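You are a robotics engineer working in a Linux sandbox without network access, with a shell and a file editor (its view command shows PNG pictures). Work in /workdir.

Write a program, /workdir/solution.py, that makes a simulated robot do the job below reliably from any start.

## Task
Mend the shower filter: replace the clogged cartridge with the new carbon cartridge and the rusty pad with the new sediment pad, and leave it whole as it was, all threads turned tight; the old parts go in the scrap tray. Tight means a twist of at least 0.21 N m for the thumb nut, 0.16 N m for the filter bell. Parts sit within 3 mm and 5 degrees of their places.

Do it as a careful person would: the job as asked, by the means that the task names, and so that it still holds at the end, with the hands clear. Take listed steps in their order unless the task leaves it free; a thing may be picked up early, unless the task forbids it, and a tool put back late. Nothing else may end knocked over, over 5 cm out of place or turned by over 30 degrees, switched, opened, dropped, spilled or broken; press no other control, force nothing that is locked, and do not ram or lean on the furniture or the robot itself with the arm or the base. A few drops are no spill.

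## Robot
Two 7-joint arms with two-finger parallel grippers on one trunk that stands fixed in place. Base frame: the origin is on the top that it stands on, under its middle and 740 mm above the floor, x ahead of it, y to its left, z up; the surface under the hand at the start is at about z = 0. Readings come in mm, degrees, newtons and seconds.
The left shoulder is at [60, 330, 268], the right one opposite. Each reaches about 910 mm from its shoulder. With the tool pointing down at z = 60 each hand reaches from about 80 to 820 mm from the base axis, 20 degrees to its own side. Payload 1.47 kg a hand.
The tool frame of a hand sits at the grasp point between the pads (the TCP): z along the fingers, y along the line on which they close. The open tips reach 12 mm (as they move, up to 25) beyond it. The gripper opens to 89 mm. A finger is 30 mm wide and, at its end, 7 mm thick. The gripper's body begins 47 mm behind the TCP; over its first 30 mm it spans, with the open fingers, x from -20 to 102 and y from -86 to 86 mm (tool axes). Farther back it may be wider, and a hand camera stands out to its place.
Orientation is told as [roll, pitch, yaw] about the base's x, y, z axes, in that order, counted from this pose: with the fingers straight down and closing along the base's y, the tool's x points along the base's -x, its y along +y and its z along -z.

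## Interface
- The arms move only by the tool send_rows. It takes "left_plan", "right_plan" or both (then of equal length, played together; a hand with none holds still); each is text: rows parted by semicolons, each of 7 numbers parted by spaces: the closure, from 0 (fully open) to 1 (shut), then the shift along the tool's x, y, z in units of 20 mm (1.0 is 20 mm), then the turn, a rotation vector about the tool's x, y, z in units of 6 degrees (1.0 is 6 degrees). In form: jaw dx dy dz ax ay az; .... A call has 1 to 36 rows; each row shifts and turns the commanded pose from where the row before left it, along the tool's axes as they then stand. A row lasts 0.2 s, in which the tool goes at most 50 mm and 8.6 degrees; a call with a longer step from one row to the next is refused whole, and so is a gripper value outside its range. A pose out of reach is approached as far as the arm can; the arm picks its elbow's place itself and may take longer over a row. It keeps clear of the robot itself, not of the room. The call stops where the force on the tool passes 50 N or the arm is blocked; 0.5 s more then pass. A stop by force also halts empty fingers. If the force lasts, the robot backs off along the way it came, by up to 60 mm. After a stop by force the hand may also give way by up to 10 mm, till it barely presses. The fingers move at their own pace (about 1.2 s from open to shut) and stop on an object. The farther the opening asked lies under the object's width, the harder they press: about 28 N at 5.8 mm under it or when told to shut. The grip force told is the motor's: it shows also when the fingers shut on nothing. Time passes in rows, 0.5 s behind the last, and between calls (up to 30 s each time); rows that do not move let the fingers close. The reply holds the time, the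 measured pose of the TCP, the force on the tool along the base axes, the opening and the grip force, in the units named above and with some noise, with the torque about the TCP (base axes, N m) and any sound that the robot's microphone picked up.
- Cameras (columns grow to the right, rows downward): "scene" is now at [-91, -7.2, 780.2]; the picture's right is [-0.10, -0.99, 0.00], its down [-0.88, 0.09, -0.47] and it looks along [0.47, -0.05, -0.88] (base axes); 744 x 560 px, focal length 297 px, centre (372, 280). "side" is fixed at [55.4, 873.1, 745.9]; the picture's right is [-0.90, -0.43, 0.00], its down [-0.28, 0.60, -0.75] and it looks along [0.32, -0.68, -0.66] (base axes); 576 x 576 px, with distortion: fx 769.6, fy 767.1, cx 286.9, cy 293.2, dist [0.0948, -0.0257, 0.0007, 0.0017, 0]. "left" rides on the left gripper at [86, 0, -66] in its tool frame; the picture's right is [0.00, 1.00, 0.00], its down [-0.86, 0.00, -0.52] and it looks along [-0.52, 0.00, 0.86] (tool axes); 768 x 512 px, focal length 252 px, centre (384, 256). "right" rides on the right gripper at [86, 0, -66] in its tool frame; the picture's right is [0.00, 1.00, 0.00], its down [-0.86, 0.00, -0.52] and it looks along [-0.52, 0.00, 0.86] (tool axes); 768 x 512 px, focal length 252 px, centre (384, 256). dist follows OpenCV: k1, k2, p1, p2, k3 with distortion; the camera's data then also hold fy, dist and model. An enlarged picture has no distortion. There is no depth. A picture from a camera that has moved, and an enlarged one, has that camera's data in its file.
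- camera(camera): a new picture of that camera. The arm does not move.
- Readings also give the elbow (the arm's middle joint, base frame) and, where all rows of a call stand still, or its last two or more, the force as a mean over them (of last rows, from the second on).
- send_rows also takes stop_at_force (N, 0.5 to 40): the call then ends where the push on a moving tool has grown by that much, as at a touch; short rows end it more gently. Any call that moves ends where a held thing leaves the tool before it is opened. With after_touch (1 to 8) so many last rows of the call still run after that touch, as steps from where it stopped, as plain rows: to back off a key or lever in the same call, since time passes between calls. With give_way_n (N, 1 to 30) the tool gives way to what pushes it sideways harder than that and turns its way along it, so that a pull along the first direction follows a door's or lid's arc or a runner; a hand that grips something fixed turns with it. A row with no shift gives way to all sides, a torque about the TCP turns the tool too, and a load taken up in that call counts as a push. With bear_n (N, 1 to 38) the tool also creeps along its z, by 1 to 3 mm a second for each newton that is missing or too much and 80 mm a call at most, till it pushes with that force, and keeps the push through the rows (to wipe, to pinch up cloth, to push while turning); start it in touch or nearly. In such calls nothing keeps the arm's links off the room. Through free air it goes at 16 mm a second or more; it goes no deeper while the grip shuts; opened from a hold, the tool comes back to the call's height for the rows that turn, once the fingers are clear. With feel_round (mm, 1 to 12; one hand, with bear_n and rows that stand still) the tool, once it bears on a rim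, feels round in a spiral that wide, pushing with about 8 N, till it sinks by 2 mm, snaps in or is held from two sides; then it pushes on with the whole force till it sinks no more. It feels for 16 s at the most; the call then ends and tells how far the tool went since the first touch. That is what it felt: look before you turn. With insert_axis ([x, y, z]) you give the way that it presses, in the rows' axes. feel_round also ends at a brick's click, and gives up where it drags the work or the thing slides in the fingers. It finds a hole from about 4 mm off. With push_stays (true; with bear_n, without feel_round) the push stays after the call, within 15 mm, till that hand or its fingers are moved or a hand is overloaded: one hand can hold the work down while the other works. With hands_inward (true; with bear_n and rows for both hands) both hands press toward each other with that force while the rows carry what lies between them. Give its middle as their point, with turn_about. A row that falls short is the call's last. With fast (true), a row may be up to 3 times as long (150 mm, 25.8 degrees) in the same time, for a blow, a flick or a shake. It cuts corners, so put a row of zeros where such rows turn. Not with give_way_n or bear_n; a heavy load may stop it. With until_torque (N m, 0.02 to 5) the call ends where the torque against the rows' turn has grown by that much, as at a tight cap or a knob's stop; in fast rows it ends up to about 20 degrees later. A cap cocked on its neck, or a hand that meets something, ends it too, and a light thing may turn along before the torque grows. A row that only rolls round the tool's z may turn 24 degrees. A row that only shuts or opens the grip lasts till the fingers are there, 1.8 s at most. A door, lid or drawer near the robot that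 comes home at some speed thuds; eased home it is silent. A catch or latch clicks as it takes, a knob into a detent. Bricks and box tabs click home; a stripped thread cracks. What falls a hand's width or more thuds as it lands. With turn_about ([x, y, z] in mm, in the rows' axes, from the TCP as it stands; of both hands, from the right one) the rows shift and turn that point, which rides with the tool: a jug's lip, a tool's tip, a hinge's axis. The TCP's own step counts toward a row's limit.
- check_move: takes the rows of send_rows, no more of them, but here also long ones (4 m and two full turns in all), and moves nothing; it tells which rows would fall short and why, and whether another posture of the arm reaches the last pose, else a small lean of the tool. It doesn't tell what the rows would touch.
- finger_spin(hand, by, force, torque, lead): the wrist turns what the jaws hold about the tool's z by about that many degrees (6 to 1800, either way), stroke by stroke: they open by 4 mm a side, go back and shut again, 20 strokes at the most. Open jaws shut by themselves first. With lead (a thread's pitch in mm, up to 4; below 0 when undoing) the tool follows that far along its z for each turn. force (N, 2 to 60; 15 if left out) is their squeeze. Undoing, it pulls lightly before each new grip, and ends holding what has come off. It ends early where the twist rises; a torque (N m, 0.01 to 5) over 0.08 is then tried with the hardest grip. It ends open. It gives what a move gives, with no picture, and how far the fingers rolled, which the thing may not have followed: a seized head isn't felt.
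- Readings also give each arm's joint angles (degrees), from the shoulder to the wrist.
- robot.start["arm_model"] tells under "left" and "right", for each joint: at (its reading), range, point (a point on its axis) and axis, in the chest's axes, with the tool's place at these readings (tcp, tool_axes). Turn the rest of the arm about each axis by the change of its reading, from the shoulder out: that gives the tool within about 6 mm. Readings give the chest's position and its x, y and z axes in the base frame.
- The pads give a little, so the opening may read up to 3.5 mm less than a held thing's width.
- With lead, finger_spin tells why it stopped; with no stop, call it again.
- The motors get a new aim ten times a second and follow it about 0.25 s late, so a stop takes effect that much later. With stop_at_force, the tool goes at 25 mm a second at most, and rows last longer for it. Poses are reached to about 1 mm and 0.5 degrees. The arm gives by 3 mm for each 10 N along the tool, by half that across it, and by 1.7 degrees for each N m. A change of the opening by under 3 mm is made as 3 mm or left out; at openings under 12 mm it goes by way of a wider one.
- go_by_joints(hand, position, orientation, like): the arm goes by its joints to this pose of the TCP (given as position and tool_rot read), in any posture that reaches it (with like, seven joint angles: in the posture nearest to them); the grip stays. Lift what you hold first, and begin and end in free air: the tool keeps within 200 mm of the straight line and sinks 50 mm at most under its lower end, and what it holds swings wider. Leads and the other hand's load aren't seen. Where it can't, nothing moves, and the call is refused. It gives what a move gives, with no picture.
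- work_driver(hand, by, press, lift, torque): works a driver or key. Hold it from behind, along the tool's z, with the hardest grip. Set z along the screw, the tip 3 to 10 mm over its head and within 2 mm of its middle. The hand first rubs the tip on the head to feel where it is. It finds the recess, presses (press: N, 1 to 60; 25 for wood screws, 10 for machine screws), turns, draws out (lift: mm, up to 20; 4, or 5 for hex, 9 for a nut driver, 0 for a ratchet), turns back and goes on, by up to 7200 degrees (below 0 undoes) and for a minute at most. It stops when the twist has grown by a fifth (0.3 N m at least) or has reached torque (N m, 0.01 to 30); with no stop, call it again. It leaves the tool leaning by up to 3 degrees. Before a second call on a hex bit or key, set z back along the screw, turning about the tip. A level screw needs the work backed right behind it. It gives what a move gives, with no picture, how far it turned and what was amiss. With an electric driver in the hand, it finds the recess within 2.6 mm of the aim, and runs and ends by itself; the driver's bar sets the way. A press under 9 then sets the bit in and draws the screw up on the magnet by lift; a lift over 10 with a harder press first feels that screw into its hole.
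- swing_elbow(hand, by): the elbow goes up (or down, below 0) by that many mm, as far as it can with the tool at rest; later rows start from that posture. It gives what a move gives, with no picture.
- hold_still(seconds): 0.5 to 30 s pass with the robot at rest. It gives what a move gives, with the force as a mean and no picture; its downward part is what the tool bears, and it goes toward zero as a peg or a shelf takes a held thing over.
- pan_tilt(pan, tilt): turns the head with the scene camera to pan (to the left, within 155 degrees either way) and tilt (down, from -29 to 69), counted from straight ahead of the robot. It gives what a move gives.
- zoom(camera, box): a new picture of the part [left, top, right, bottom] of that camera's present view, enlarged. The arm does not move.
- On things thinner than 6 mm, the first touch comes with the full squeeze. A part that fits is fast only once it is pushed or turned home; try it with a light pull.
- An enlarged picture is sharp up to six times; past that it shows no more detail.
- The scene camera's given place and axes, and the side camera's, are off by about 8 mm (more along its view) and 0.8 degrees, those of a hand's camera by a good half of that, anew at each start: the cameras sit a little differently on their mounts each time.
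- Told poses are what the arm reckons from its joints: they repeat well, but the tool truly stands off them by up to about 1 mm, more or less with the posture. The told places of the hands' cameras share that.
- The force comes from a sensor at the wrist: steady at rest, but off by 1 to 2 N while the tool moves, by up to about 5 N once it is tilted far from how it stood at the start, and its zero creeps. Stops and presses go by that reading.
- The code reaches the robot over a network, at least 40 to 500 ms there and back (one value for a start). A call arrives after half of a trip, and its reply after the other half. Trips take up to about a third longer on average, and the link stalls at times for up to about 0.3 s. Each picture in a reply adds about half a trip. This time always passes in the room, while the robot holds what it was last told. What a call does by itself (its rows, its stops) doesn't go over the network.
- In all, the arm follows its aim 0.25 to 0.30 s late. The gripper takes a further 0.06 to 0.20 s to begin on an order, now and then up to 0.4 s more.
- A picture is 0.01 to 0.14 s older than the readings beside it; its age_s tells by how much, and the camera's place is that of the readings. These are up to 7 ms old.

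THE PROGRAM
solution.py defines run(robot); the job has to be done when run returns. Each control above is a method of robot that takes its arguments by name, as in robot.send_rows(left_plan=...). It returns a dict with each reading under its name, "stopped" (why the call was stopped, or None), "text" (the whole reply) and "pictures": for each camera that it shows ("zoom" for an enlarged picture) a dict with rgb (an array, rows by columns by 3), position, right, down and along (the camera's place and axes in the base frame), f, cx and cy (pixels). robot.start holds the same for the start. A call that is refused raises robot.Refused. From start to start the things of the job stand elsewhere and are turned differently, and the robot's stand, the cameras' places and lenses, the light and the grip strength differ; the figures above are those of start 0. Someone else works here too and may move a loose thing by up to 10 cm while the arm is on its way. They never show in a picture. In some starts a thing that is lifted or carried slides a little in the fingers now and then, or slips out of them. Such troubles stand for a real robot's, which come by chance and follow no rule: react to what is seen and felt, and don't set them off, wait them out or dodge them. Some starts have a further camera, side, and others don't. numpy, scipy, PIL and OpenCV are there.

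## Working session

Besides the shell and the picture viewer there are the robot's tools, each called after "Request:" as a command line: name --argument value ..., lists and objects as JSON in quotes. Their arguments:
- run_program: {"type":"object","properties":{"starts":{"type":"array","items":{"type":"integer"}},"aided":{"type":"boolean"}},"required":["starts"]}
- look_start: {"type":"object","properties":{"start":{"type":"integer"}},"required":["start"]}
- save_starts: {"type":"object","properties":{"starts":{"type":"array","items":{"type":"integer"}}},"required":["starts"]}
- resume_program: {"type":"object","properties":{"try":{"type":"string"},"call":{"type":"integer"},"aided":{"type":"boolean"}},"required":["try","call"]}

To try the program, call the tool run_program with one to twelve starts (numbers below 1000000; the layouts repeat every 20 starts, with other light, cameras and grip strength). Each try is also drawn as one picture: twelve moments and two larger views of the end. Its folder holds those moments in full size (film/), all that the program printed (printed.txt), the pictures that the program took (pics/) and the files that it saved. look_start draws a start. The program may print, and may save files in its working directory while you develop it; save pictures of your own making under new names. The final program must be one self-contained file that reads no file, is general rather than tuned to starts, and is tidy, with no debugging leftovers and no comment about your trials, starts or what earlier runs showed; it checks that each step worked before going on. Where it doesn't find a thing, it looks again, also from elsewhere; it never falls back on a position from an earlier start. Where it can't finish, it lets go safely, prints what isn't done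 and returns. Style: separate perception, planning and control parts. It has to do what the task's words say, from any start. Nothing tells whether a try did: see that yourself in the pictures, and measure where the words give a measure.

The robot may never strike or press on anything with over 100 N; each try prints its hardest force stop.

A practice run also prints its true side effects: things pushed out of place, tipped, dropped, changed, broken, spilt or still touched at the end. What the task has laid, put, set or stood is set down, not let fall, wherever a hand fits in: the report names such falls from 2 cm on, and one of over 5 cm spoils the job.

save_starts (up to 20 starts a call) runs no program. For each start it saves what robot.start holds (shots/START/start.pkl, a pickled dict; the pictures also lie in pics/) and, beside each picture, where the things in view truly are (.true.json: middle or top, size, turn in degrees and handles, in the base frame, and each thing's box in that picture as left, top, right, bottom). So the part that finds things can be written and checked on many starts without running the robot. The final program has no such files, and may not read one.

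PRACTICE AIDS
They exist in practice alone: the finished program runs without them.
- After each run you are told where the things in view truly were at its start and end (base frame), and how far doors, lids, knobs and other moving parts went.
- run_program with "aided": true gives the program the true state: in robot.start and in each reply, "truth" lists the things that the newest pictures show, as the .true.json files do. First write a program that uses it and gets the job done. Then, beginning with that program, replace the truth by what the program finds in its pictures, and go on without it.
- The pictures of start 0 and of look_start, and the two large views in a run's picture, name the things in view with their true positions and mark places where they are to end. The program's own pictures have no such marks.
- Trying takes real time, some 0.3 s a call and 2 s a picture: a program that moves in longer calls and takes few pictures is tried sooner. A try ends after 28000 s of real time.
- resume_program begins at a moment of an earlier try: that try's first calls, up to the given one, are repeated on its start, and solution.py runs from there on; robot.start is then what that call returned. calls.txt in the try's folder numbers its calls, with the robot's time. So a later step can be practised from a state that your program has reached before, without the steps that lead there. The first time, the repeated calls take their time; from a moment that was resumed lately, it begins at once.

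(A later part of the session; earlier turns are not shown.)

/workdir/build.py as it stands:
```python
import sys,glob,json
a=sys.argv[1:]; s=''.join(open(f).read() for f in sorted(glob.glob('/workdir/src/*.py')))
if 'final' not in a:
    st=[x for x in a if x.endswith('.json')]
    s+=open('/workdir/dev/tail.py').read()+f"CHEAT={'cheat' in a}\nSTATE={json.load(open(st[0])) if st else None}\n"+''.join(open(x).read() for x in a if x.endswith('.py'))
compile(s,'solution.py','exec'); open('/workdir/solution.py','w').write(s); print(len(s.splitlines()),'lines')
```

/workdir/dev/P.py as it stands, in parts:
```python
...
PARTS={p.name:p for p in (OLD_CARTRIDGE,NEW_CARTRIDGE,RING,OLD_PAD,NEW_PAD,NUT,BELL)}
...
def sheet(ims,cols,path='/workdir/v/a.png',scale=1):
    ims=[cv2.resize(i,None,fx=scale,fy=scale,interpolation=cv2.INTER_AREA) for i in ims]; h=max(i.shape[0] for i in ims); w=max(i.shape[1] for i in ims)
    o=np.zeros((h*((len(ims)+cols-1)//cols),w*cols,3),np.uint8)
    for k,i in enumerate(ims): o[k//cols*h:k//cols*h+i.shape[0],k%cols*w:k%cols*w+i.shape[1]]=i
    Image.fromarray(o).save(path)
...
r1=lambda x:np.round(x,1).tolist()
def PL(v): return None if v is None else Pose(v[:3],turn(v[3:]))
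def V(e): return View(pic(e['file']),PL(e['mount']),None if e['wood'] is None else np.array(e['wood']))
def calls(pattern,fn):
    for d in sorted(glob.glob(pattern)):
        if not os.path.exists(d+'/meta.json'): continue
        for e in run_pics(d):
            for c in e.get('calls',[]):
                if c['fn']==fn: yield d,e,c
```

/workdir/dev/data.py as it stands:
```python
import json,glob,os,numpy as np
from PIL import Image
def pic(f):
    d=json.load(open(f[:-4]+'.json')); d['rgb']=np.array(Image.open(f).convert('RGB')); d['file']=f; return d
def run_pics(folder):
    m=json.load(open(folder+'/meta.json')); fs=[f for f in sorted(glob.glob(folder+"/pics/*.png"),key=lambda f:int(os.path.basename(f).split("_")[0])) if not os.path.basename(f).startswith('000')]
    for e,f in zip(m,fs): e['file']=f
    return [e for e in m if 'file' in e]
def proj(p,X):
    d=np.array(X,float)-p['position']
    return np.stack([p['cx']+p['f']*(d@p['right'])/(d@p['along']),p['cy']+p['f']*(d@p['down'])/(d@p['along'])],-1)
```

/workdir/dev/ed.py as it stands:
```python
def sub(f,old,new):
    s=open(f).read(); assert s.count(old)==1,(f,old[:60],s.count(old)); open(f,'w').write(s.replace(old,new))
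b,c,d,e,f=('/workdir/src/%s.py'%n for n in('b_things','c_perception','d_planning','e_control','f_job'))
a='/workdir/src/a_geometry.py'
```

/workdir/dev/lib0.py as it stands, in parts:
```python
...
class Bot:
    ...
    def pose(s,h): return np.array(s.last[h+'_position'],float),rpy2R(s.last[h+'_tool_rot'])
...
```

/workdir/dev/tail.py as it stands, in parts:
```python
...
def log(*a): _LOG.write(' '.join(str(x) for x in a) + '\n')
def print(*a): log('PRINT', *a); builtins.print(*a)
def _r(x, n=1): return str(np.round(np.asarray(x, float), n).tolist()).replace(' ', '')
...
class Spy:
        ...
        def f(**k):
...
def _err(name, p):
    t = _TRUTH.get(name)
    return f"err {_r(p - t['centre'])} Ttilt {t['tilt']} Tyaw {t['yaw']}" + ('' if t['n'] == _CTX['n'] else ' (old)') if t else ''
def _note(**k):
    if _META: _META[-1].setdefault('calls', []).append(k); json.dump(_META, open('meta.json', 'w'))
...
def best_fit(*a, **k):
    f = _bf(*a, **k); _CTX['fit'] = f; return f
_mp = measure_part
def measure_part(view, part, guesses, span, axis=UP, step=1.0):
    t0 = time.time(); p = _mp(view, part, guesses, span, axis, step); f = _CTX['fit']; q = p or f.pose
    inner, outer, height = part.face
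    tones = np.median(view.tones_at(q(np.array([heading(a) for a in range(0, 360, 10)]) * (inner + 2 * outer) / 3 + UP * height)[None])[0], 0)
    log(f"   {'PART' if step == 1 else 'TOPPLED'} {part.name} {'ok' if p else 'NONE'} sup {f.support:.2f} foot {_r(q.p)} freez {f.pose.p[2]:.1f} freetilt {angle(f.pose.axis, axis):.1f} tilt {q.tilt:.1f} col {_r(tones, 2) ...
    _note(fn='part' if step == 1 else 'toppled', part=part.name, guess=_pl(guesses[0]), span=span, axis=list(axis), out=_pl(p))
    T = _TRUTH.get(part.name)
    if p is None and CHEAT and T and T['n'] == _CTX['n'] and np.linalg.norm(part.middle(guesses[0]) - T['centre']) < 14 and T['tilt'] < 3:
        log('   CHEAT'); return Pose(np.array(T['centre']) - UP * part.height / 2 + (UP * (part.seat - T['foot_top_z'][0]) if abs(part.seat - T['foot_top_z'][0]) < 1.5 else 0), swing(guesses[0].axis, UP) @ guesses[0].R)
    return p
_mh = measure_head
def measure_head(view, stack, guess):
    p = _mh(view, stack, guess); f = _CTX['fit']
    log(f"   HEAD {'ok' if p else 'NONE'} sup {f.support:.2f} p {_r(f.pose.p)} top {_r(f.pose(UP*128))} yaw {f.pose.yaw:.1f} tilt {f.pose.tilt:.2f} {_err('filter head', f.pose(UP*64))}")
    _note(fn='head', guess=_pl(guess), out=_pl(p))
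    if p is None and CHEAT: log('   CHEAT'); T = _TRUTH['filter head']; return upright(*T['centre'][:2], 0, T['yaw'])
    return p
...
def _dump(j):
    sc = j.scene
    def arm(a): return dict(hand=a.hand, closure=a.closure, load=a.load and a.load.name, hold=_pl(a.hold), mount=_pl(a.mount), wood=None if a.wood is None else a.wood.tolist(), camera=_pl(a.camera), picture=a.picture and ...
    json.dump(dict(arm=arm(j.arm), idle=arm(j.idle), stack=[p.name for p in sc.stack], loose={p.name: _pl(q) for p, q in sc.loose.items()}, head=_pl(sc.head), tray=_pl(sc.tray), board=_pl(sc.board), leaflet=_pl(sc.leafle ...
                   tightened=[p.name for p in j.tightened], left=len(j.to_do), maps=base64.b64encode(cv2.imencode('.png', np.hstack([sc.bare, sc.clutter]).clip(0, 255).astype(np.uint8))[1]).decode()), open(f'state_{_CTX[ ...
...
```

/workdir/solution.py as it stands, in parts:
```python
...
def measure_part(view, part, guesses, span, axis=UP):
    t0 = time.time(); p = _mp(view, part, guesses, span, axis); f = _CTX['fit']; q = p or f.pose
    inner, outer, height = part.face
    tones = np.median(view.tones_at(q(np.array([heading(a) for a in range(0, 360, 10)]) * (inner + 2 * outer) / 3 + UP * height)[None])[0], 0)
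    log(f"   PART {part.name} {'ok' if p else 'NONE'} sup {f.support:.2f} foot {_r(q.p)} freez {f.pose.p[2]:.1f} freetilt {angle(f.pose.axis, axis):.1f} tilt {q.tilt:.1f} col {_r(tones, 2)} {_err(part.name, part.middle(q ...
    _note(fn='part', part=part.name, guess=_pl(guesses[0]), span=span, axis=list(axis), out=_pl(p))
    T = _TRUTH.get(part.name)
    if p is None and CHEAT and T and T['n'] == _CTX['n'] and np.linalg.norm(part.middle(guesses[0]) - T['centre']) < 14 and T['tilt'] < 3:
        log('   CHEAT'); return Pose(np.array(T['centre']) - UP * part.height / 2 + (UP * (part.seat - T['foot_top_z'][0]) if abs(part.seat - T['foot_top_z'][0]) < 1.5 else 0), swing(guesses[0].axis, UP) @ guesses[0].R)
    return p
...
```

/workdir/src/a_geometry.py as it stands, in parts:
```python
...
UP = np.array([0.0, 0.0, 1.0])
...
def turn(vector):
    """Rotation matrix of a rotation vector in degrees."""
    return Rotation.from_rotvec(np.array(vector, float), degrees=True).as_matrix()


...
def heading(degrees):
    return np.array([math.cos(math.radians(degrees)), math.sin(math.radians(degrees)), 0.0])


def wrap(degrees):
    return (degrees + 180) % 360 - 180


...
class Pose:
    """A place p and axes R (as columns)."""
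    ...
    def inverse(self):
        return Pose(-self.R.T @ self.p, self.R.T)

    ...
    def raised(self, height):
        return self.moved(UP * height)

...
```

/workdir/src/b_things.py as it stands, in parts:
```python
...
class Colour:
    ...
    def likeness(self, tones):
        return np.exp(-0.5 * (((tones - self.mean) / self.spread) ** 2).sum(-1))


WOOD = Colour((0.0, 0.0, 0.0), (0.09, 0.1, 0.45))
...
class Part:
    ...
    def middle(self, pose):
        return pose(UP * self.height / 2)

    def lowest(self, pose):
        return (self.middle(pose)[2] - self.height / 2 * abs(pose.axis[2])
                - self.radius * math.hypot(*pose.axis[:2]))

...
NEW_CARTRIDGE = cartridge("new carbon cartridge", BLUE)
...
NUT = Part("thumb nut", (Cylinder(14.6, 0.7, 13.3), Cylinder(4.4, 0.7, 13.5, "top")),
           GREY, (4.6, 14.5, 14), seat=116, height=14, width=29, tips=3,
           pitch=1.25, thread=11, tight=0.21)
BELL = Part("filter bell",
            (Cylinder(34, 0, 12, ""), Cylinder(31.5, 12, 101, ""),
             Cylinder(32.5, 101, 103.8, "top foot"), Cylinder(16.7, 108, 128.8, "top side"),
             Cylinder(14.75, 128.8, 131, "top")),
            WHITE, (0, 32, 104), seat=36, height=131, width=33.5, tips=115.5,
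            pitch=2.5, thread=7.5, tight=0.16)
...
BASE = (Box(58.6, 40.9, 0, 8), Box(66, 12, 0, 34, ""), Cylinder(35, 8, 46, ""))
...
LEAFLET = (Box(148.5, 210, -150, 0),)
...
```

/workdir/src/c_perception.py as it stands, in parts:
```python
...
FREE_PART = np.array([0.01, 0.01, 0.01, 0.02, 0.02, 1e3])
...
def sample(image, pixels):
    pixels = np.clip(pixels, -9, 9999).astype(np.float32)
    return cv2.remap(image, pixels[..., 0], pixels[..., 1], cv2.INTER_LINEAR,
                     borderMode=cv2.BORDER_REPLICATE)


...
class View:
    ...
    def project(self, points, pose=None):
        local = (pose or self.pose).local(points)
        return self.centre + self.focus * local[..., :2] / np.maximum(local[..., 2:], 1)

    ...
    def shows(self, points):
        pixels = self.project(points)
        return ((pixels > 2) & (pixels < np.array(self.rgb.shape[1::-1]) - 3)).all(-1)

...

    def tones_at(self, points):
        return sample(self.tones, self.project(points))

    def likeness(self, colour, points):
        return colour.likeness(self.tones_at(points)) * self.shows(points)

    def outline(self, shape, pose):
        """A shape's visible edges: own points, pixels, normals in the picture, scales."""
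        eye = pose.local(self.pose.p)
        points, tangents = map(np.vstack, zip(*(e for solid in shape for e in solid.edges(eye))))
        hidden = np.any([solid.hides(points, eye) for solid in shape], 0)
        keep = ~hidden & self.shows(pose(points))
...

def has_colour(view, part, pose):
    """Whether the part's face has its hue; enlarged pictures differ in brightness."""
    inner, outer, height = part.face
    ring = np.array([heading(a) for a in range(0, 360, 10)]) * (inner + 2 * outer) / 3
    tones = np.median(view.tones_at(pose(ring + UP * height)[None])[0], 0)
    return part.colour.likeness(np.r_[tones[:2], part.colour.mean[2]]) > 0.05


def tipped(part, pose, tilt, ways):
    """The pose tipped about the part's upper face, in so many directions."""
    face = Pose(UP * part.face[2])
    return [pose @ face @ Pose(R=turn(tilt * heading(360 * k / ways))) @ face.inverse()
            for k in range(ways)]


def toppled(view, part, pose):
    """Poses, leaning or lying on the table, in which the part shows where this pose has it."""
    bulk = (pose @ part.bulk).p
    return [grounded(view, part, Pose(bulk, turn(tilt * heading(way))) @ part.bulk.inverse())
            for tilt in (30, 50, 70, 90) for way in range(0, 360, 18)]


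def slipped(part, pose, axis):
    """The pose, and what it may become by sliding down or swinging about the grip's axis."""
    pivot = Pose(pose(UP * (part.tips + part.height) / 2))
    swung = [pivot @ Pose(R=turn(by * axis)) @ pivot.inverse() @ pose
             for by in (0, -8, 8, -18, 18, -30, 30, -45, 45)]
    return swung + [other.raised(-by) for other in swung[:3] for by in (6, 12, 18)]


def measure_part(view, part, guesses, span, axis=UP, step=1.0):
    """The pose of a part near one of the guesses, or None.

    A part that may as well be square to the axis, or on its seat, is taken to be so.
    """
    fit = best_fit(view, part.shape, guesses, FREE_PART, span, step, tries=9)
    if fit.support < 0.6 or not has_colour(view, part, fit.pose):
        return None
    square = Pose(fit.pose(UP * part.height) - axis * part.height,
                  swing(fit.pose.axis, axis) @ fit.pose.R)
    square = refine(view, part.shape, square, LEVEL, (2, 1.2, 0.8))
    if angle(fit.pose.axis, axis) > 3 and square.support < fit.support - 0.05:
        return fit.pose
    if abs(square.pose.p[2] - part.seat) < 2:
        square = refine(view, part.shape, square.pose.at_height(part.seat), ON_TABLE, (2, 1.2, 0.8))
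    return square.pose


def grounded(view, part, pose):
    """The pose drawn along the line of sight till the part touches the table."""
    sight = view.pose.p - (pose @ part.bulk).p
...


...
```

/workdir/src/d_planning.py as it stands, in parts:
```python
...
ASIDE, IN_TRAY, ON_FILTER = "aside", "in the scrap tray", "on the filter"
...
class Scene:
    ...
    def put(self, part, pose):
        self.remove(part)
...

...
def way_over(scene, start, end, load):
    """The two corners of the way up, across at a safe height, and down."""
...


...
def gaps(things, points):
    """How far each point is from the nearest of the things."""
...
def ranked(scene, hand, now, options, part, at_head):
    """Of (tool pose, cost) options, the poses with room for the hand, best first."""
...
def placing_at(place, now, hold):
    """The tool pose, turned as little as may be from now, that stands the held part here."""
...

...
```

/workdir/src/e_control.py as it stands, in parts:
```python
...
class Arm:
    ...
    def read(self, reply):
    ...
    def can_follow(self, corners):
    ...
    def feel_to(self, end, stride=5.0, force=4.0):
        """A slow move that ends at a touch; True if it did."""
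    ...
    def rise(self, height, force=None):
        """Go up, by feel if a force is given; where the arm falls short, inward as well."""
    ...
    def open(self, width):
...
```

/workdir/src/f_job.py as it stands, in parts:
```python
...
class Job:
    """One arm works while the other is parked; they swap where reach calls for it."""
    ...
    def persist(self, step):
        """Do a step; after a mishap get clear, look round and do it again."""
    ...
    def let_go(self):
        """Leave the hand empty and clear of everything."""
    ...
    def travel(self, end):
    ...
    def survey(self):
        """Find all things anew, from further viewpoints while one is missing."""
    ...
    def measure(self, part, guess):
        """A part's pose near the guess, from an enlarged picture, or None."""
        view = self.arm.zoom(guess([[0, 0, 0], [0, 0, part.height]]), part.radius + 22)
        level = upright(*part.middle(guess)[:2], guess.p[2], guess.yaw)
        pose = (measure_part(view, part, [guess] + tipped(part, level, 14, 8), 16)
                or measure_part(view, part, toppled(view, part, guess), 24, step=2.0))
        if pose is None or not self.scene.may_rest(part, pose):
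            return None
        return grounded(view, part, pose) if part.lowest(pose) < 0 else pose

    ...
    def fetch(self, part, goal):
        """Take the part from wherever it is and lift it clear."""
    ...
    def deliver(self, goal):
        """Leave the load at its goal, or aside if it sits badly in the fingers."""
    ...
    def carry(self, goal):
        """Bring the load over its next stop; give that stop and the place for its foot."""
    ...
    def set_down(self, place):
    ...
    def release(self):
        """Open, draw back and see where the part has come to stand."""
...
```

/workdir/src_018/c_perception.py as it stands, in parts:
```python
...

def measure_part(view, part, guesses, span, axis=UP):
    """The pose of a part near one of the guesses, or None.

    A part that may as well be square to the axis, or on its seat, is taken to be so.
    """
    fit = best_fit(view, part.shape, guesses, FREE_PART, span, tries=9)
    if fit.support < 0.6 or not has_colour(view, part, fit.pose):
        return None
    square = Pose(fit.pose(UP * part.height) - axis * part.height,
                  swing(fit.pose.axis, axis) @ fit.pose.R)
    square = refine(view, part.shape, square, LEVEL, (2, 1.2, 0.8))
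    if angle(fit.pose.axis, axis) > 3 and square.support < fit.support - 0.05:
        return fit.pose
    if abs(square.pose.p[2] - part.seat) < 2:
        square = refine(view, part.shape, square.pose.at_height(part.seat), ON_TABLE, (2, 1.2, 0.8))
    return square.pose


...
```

```bash
cd /workdir && python - <<'E'
exec(open('dev/ed.py').read())
s=open(c).read()
i=s.index('def toppled(view, part, pose):'); j=s.index('def slipped(')
s=s[:i]+s[j:]
i=s.index('def measure_head(')
s=s[:i]+'''def find_toppled(view, part, guess):
    """The pose of a part that leans or lies where the guess shows in the view, or None.

    Many things have an outline like a small part's, so that one must have wood all round.
    """
    bulk = (guess @ part.bulk).p
    guesses = [grounded(view, part, Pose(bulk, turn(tilt * heading(way))) @ part.bulk.inverse())
               for tilt in (30, 50, 70, 90) for way in range(0, 360, 18)]
    fit = best_fit(view, part.shape, guesses, FREE_PART, 24, 2.0, tries=9)
    around = Pose(part.middle(fit.pose), view.pose.R)(circle(part.radius + 8))
    alone = part.radius > 20 or has_hue(view, WOOD, around).mean() > 0.8
    return fit.pose if fit.support > 0.76 and alone and has_colour(view, part, fit.pose) else None


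'''+s[i:]
i=s.index('def has_colour('); j=s.index('def tipped(')
s=s[:i]+'''def has_hue(view, colour, points):
    """Whether the points show in this hue; enlarged pictures differ in brightness."""
    tones = view.tones_at(points[None])[0]
    return colour.likeness(tones * [1, 1, 0] + UP * colour.mean[2]) > 0.05


def has_colour(view, part, pose):
    inner, outer, height = part.face
    ring = circle((inner + 2 * outer) / 3) + UP * (height - 3)
    return has_hue(view, part.colour, pose(ring)).mean() > 0.45


'''+s[j:]
open(c,'w').write(s)
sub(c,'def measure_part(view, part, guesses, span, axis=UP, step=1.0):','def measure_part(view, part, guesses, span, axis=UP):')
sub(c,'fit = best_fit(view, part.shape, guesses, FREE_PART, span, step, tries=9)','fit = best_fit(view, part.shape, guesses, FREE_PART, span, tries=9)')
sub(a,'''def wrap(degrees):''','''def circle(radius, count=36):
    return radius * np.array([heading(360 * k / count) for k in range(count)])


def wrap(degrees):''')
sub(b,'WHITE, (0, 32, 104), seat=36','WHITE, (0, 32, 106), seat=36')
sub(f,'measure_part(view, part, toppled(view, part, guess), 24, step=2.0))','find_toppled(view, part, guess))')
t='dev/tail.py'
sub(t,'''def measure_part(view, part, guesses, span, axis=UP, step=1.0):
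    t0 = time.time(); p = _mp(view, part, guesses, span, axis, step)''','''def measure_part(view, part, guesses, span, axis=UP):
    t0 = time.time(); p = _mp(view, part, guesses, span, axis)''')
sub(t,'''log(f"   {'PART' if step == 1 else 'TOPPLED'} {part.name}''','''log(f"   PART {part.name}''')
sub(t,"_note(fn='part' if step == 1 else 'toppled', part","_note(fn='part', part")
sub(t,'_mh = measure_head','''_ft = find_toppled
def find_toppled(view, part, guess):
    p = _ft(view, part, guess); f = _CTX['fit']
    log(f"   TOPPLED {part.name} {'ok' if p else 'NONE'} sup {f.support:.2f} mid {_r(part.middle(f.pose))} axis {_r(f.pose.axis, 2)} {_err(part.name, part.middle(f.pose))}"); return p
_mh = measure_head''')
E
cat > dev/t_colour.py <<'E'
exec(open('/workdir/dev/P.py').read())
from multiprocessing import Pool
def one(a):
    d,e,c=a; part=PARTS[c['part']]; inner,outer,h=part.face
    return part.name,d[-7:],e['n'],has_hue(V(e),part.colour,PL(c['out'])(circle((inner+2*outer)/3)+UP*(h-3))).mean()
L=[x for pat in sys.argv[1:] for x in calls(pat,'part') if x[2]['out']]
cv2.setNumThreads(1)
with Pool(2) as P_: R=P_.map(one,L,chunksize=8)
for n in PARTS:
    r=sorted((round(x[3],2),x[1],x[2]) for x in R if x[0]==n); print(n,len(r),r[:5])
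E
python dev/t_colour.py 'runs/01[348]_*'
cat > dev/t_top.py <<'E'
exec(open('/workdir/dev/P.py').read())
from multiprocessing import Pool
from collections import Counter
def one(a):
    d,e,c=a; part=PARTS[c['part']]; T=e['truth'].get(part.name); v=V(e); p=find_toppled(v,part,PL(c['guess']))
    if p is None: return (d[-7:],part.name,'none')
    if T and np.linalg.norm(part.middle(p)-T['centre'])<12: return (d[-7:],part.name,'right')
    return (d[-7:],part.name,f"WRONG {e['n']} low {part.lowest(p):.0f} tilt {p.tilt:.0f} at {r1(part.middle(p))}")
L=[x for pat in sys.argv[2:] for x in calls(pat,'part') if x[2]['out'] is None and 'load' not in x[1]['tag'] and x[1]['n']<int(sys.argv[1])]
cv2.setNumThreads(1)
with Pool(2) as P_: R=P_.map(one,L,chunksize=4)
print(len(R),sum(r[2]=='none' for r in R)); [print(k,v) for k,v in list(Counter(r for r in R if r[2]!='none').items())[:25]]
E
time python dev/t_top.py 480 'runs/01[3478]_*'
```

```text
clogged cartridge 144 [(np.float64(0.86), 'tart102', 265), (np.float64(0.86), 'tart105', 263), (np.float64(0.86), 'tart106', 260), (np.float64(0.86), 'tart111', 273), (np.float64(0.86), 'tart113', 286)]
new carbon cartridge 140 [(np.float64(0.86), 'tart101', 333), (np.float64(0.86), 'tart108', 312), (np.float64(0.86), 'tart109', 320), (np.float64(0.86), 'tart110', 322), (np.float64(0.86), 'tart111', 322)]
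mineral ring 193 [(np.float64(0.94), 'tart105', 341), (np.float64(0.94), 'tart127', 255), (np.float64(0.97), 'tart103', 243), (np.float64(0.97), 'tart103', 364), (np.float64(0.97), 'tart108', 385)]
rusty pad 146 [(np.float64(1.0), 'tart100', 212), (np.float64(1.0), 'tart100', 225), (np.float64(1.0), 'tart100', 244), (np.float64(1.0), 'tart100', 251), (np.float64(1.0), 'tart100', 315)]
new sediment pad 148 [(np.float64(1.0), 'tart100', 51), (np.float64(1.0), 'tart100', 236), (np.float64(1.0), 'tart100', 312), (np.float64(1.0), 'tart100', 332), (np.float64(1.0), 'tart100', 350)]
thumb nut 199 [(np.float64(0.92), 'tart129', 376), (np.float64(0.92), 'tart129', 430), (np.float64(0.92), 'tart129', 488), (np.float64(0.94), 'tart129', 315), (np.float64(0.97), 'tart132', 207)]
filter bell 201 [(np.float64(0.97), 'tart104', 119), (np.float64(0.97), 'tart104', 701), (np.float64(0.97), 'tart115', 497), (np.float64(0.97), 'tart124', 137), (np.float64(0.97), 'tart126', 95)]
420 386
('tart107', 'thumb nut', 'WRONG 397 low 0 tilt 70 at [120.8, -160.5, 16.5]') 1
('tart106', 'thumb nut', 'WRONG 402 low -2 tilt 74 at [265.3, -15.6, 13.9]') 1
('tart118', 'thumb nut', 'WRONG 265 low 3 tilt 70 at [250.0, 155.3, 18.7]') 1
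('tart118', 'thumb nut', 'WRONG 267 low 1 tilt 84 at [298.0, 53.5, 16.3]') 1
('tart118', 'thumb nut', 'right') 7
('tart118', 'thumb nut', 'WRONG 293 low 3 tilt 89 at [311.5, 111.2, 17.6]') 1
('tart118', 'thumb nut', 'WRONG 319 low 1 tilt 84 at [297.6, 53.6, 16.4]') 1
('tart118', 'thumb nut', 'WRONG 373 low 3 tilt 70 at [249.6, 156.6, 18.7]') 1
('tart118', 'thumb nut', 'WRONG 375 low 1 tilt 84 at [297.7, 53.7, 16.7]') 1
('tart119', 'thumb nut', 'WRONG 353 low 0 tilt 90 at [-9.8, 325.3, 14.6]') 1
('tart119', 'thumb nut', 'WRONG 397 low -1 tilt 90 at [-8.7, 324.0, 13.7]') 1
('tart119', 'thumb nut', 'WRONG 409 low -0 tilt 69 at [520.1, -293.5, 15.7]') 1
('tart120', 'thumb nut', 'WRONG 249 low -2 tilt 74 at [246.8, 60.3, 13.7]') 1
('tart120', 'thumb nut', 'WRONG 250 low -2 tilt 74 at [246.7, 60.1, 14.1]') 1
('tart120', 'thumb nut', 'WRONG 251 low -1 tilt 74 at [258.2, 10.3, 15.0]') 1
('tart120', 'thumb nut', 'WRONG 252 low 1 tilt 88 at [157.9, -11.9, 16.2]') 1
('tart126', 'filter bell', 'right') 12
real	3m55.555s
user	7m31.914s
sys	0m4.048s
```

```bash
cd /workdir && python - <<'E'
exec(open('dev/ed.py').read())
s=open(c).read()
i=s.index('def has_hue('); j=s.index('def tipped(')
s=s[:i]+'''def face_ring(part, pose):
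    """Points just under the part's face; they show its colour from any side."""
    inner, outer, height = part.face
    return pose(circle((inner + 2 * outer) / 3) + UP * (height - 3))


def has_colour(view, part, pose):
    return np.median(view.hue_likeness(part.colour, face_ring(part, pose))) > 0.05


def stands_out(view, part, pose):
    """Whether the part shows in its own hue, with wood all round it."""
    around = Pose(part.middle(pose), view.pose.R)(circle(part.radius + 8))
    inside, outside = (view.hue_likeness(part.colour, points) > view.hue_likeness(WOOD, points)
                       for points in (face_ring(part, pose), around))
    return inside.mean() > 0.7 and outside.mean() < 0.25


'''+s[j:]
open(c,'w').write(s)
sub(c,'''    around = Pose(part.middle(fit.pose), view.pose.R)(circle(part.radius + 8))
    alone = part.radius > 20 or has_hue(view, WOOD, around).mean() > 0.8
    return fit.pose if fit.support > 0.76 and alone and has_colour(view, part, fit.pose) else None
''','''    looks_right = has_colour if part.radius > 20 else stands_out
    return fit.pose if fit.support > 0.76 and looks_right(view, part, fit.pose) else None
''')
sub(c,'''    def tones_at(self, points):
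        return sample(self.tones, self.project(points))

    def likeness(self, colour, points):
        return colour.likeness(self.tones_at(points)) * self.shows(points)
''','''    def likeness(self, colour, points):
        return colour.likeness(sample(self.tones, self.project(points))) * self.shows(points)

    def hue_likeness(self, colour, points):
        """The likeness without the brightness, in which enlarged pictures differ."""
        tones = sample(self.tones, self.project(points)[None])[0]
        return colour.likeness(tones * [1, 1, 0] + UP * colour.mean[2])
''')
sub('dev/tail.py','''    tones = np.median(view.tones_at(q(np.array([heading(a) for a in range(0, 360, 10)]) * (inner + 2 * outer) / 3 + UP * height)[None])[0], 0)''','''    tones = np.median(sample(view.tones, view.project(face_ring(part, q))[None])[0], 0)''')
E
sed -i "s/and x\[1\]\['n'\]<int(sys.argv\[1\])\]/and x[1]['n']<int(sys.argv[1]) and (os.environ.get('P','') in x[2]['part'])]/" dev/t_top.py; time P=nut python dev/t_top.py 700 'runs/01[3478]_*'
```

```text
226 197
('tart107', 'thumb nut', 'WRONG 397 low 0 tilt 70 at [120.8, -160.5, 16.5]') 1
('tart118', 'thumb nut', 'WRONG 265 low 3 tilt 70 at [250.0, 155.3, 18.7]') 1
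('tart118', 'thumb nut', 'WRONG 267 low 1 tilt 84 at [298.0, 53.5, 16.3]') 1
('tart118', 'thumb nut', 'WRONG 278 low -2 tilt 77 at [304.2, 158.0, 14.2]') 1
('tart118', 'thumb nut', 'WRONG 293 low 3 tilt 89 at [311.5, 111.2, 17.6]') 1
('tart118', 'thumb nut', 'WRONG 319 low 1 tilt 84 at [297.6, 53.6, 16.4]') 1
('tart118', 'thumb nut', 'WRONG 333 low 0 tilt 76 at [303.7, 157.6, 15.9]') 1
('tart118', 'thumb nut', 'right') 5
('tart118', 'thumb nut', 'WRONG 373 low 3 tilt 70 at [249.6, 156.6, 18.7]') 1
('tart118', 'thumb nut', 'WRONG 375 low 1 tilt 84 at [297.7, 53.7, 16.7]') 1
('tart118', 'thumb nut', 'WRONG 389 low -1 tilt 76 at [303.3, 158.2, 14.5]') 1
('tart118', 'thumb nut', 'WRONG 452 low -1 tilt 77 at [303.4, 157.8, 14.8]') 1
('tart118', 'thumb nut', 'WRONG 545 low -2 tilt 76 at [303.7, 158.4, 14.0]') 1
('tart118', 'thumb nut', 'WRONG 635 low -1 tilt 76 at [303.3, 158.2, 14.4]') 1
('tart118', 'thumb nut', 'WRONG 654 low 2 tilt 90 at [267.0, 187.1, 16.4]') 1
('tart118', 'thumb nut', 'WRONG 662 low -0 tilt 83 at [311.8, 72.4, 15.2]') 1
('tart119', 'thumb nut', 'WRONG 329 low 2 tilt 77 at [227.1, 2.0, 17.7]') 1
('tart119', 'thumb nut', 'WRONG 331 low -2 tilt 77 at [216.0, 51.6, 13.8]') 1
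('tart119', 'thumb nut', 'WRONG 367 low 2 tilt 77 at [227.3, 1.8, 17.4]') 1
('tart119', 'thumb nut', 'WRONG 369 low -2 tilt 77 at [216.2, 51.5, 13.5]') 1
('tart119', 'thumb nut', 'WRONG 409 low -0 tilt 69 at [520.1, -293.5, 15.7]') 1
('tart119', 'thumb nut', 'WRONG 410 low 1 tilt 77 at [227.2, 1.4, 16.8]') 1
('tart119', 'thumb nut', 'WRONG 446 low 1 tilt 77 at [227.6, 1.6, 16.8]') 1
('tart119', 'thumb nut', 'WRONG 490 low 4 tilt 77 at [226.6, 2.0, 19.3]') 1
('tart120', 'thumb nut', 'WRONG 252 low 1 tilt 88 at [157.9, -11.9, 16.2]') 1
real	2m5.767s
user	4m5.171s
sys	0m1.971s
```

```bash
cd /workdir && python - <<'E'
exec(open('/workdir/dev/P.py').read())
for d,pts in (('runs/013_start107',[[120.8,-160.5,16.5]]),('runs/017_start118',[[250,155,18],[298,53,16],[304,158,14],[311,111,17],[267,187,16],[311,72,15]]),('runs/017_start119',[[227,2,17],[216,51,14],[520,-293,15]]),('runs/017_start120',[[158,-12,16]])):
    st=json.load(open(sorted(glob.glob(d+'/state_*.json'))[0])); print(d,r1(gaps([(BASE,PL(st['head']))],np.array(pts,float))),r1(gaps([(LEAFLET,PL(st['leaflet']))],np.array(pts,float))))
ims=[]
for d,ns in (('runs/017_start118',(265,267,278,268)),('runs/017_start119',(329,409))):
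    ims+=[pic(e['file'])['rgb'] for e in run_pics(d) if e['n'] in ns]
sheet(ims,3,scale=0.5)
E
```

```text
runs/013_start107 [8.5] [208.6]
runs/017_start118 [10.0, 8.0, 6.0, -0.1, 13.4, 7.0] [134.7, 177.0, 84.8, 119.0, 118.6, 158.0]
runs/017_start119 [9.5, -0.9, 422.5] [153.7, 106.1, 416.4]
runs/017_start120 [15.3] [214.8]
```

View /workdir/v/a.png

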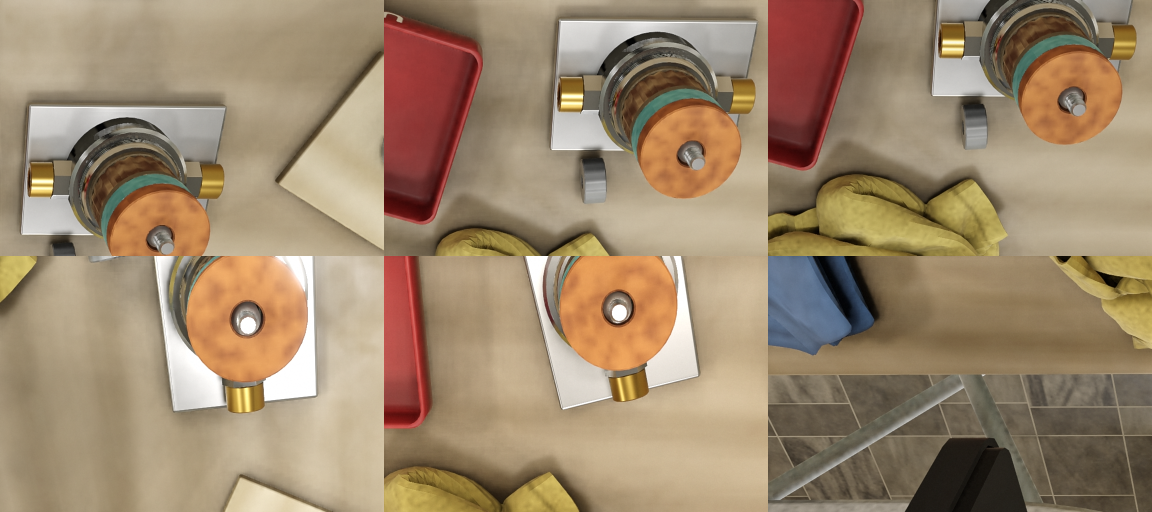

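```bash
cd /workdir && python - <<'E'
exec(open('dev/ed.py').read())
s=open(c).read()
i=s.index('def face_ring('); j=s.index('def tipped(')
s=s[:i]+'''def has_colour(view, part, pose):
    """Whether the part has its hue just under its face; enlarged pictures differ in brightness."""
    inner, outer, height = part.face
    ring = pose(circle((inner + 2 * outer) / 3) + UP * (height - 3))
    tones = np.median(view.tones_at(ring[None])[0], 0)
    return part.colour.likeness(np.r_[tones[:2], part.colour.mean[2]]) > 0.05


'''+s[j:]
open(c,'w').write(s)
sub(c,'''    def likeness(self, colour, points):
        return colour.likeness(sample(self.tones, self.project(points))) * self.shows(points)

    def hue_likeness(self, colour, points):
        """The likeness without the brightness, in which enlarged pictures differ."""
        tones = sample(self.tones, self.project(points)[None])[0]
        return colour.likeness(tones * [1, 1, 0] + UP * colour.mean[2])
''','''    def tones_at(self, points):
        return sample(self.tones, self.project(points))

    def likeness(self, colour, points):
        return colour.likeness(self.tones_at(points)) * self.shows(points)
''')
sub(c,'''    Many things have an outline like a small part's, so that one must have wood all round.
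    """
''','''    The nut is left out: seen from the side it looks like any grey corner.
    """
    if part is NUT:
        return None
''')
sub(c,'''    looks_right = has_colour if part.radius > 20 else stands_out
    return fit.pose if fit.support > 0.76 and looks_right(view, part, fit.pose) else None
''','''    return fit.pose if fit.support > 0.76 and has_colour(view, part, fit.pose) else None
''')
sub('dev/tail.py','view.project(face_ring(part, q))','view.project(q(circle((inner + 2 * outer) / 3) + UP * (height - 3)))')
sub('dev/tail.py','''    p = _ft(view, part, guess); f = _CTX['fit']
''','''    p = _ft(view, part, guess); f = _CTX['fit']
    if part is NUT: return p
''')
E
cat > dev/x_topple.py <<'E'
# topple the new cartridge and the bell, then see whether they are stood up again
import random
def topple(job, part, rng):
    arm, scene = job.arm, job.scene
    stop, place = job.carry(ASIDE)
    tool = placing_at(place, arm.pose, arm.hold)
    for _ in range(40):
        way = rng.uniform(0, 360); tilt = 40 if part is BELL else 55
        pose = Pose(place, turn(tilt * heading(way)) @ (tool @ arm.hold).R); pose = pose.raised(3 - part.lowest(pose)); t = pose @ arm.hold.inverse()
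        foot = place + 110 * heading(way - 90) * (part is BELL)
        if ranked(scene, arm.hand, arm.pose, [(t, 0)], part, False) and arm.can_follow(way_over(scene, arm.pose, t, part) + [t]) and 60 < foot[0] < 430: break
    else: log('PRINT no topple'); job.set_down(place); job.release(); return
    job.travel(t.raised(10)); arm.feel_to(t)
    log('PRINT TOPPLE', part.name, _r(place), round(way - 90))
    arm.open(85); arm.rise(330); scene.put(part, None)
def main(job, spy):
    rng = random.Random(int(spy.start['left_position'][0] * 10))
    job.persist(job.begin)
    for part in (NEW_CARTRIDGE, BELL):
        job.persist(lambda: job.fetch(part, ASIDE)); topple(job, part, rng)
        job.survey(); _dump(job)
        def again():
            for _ in range(3):
                p = job.scene.loose[part]
                if p and p.tilt < 3 and not job.arm.load: log('PRINT UPRIGHT', part.name); return
                if not job.arm.load: job.fetch(part, ASIDE)
                job.deliver(ASIDE)
        try: job.persist(again)
        except Mishap: log('PRINT FAILED', part.name)
    job.let_go()
Job.TRIES = 4
E
python build.py dev/x_topple.py
```

```text
1722 lines
```

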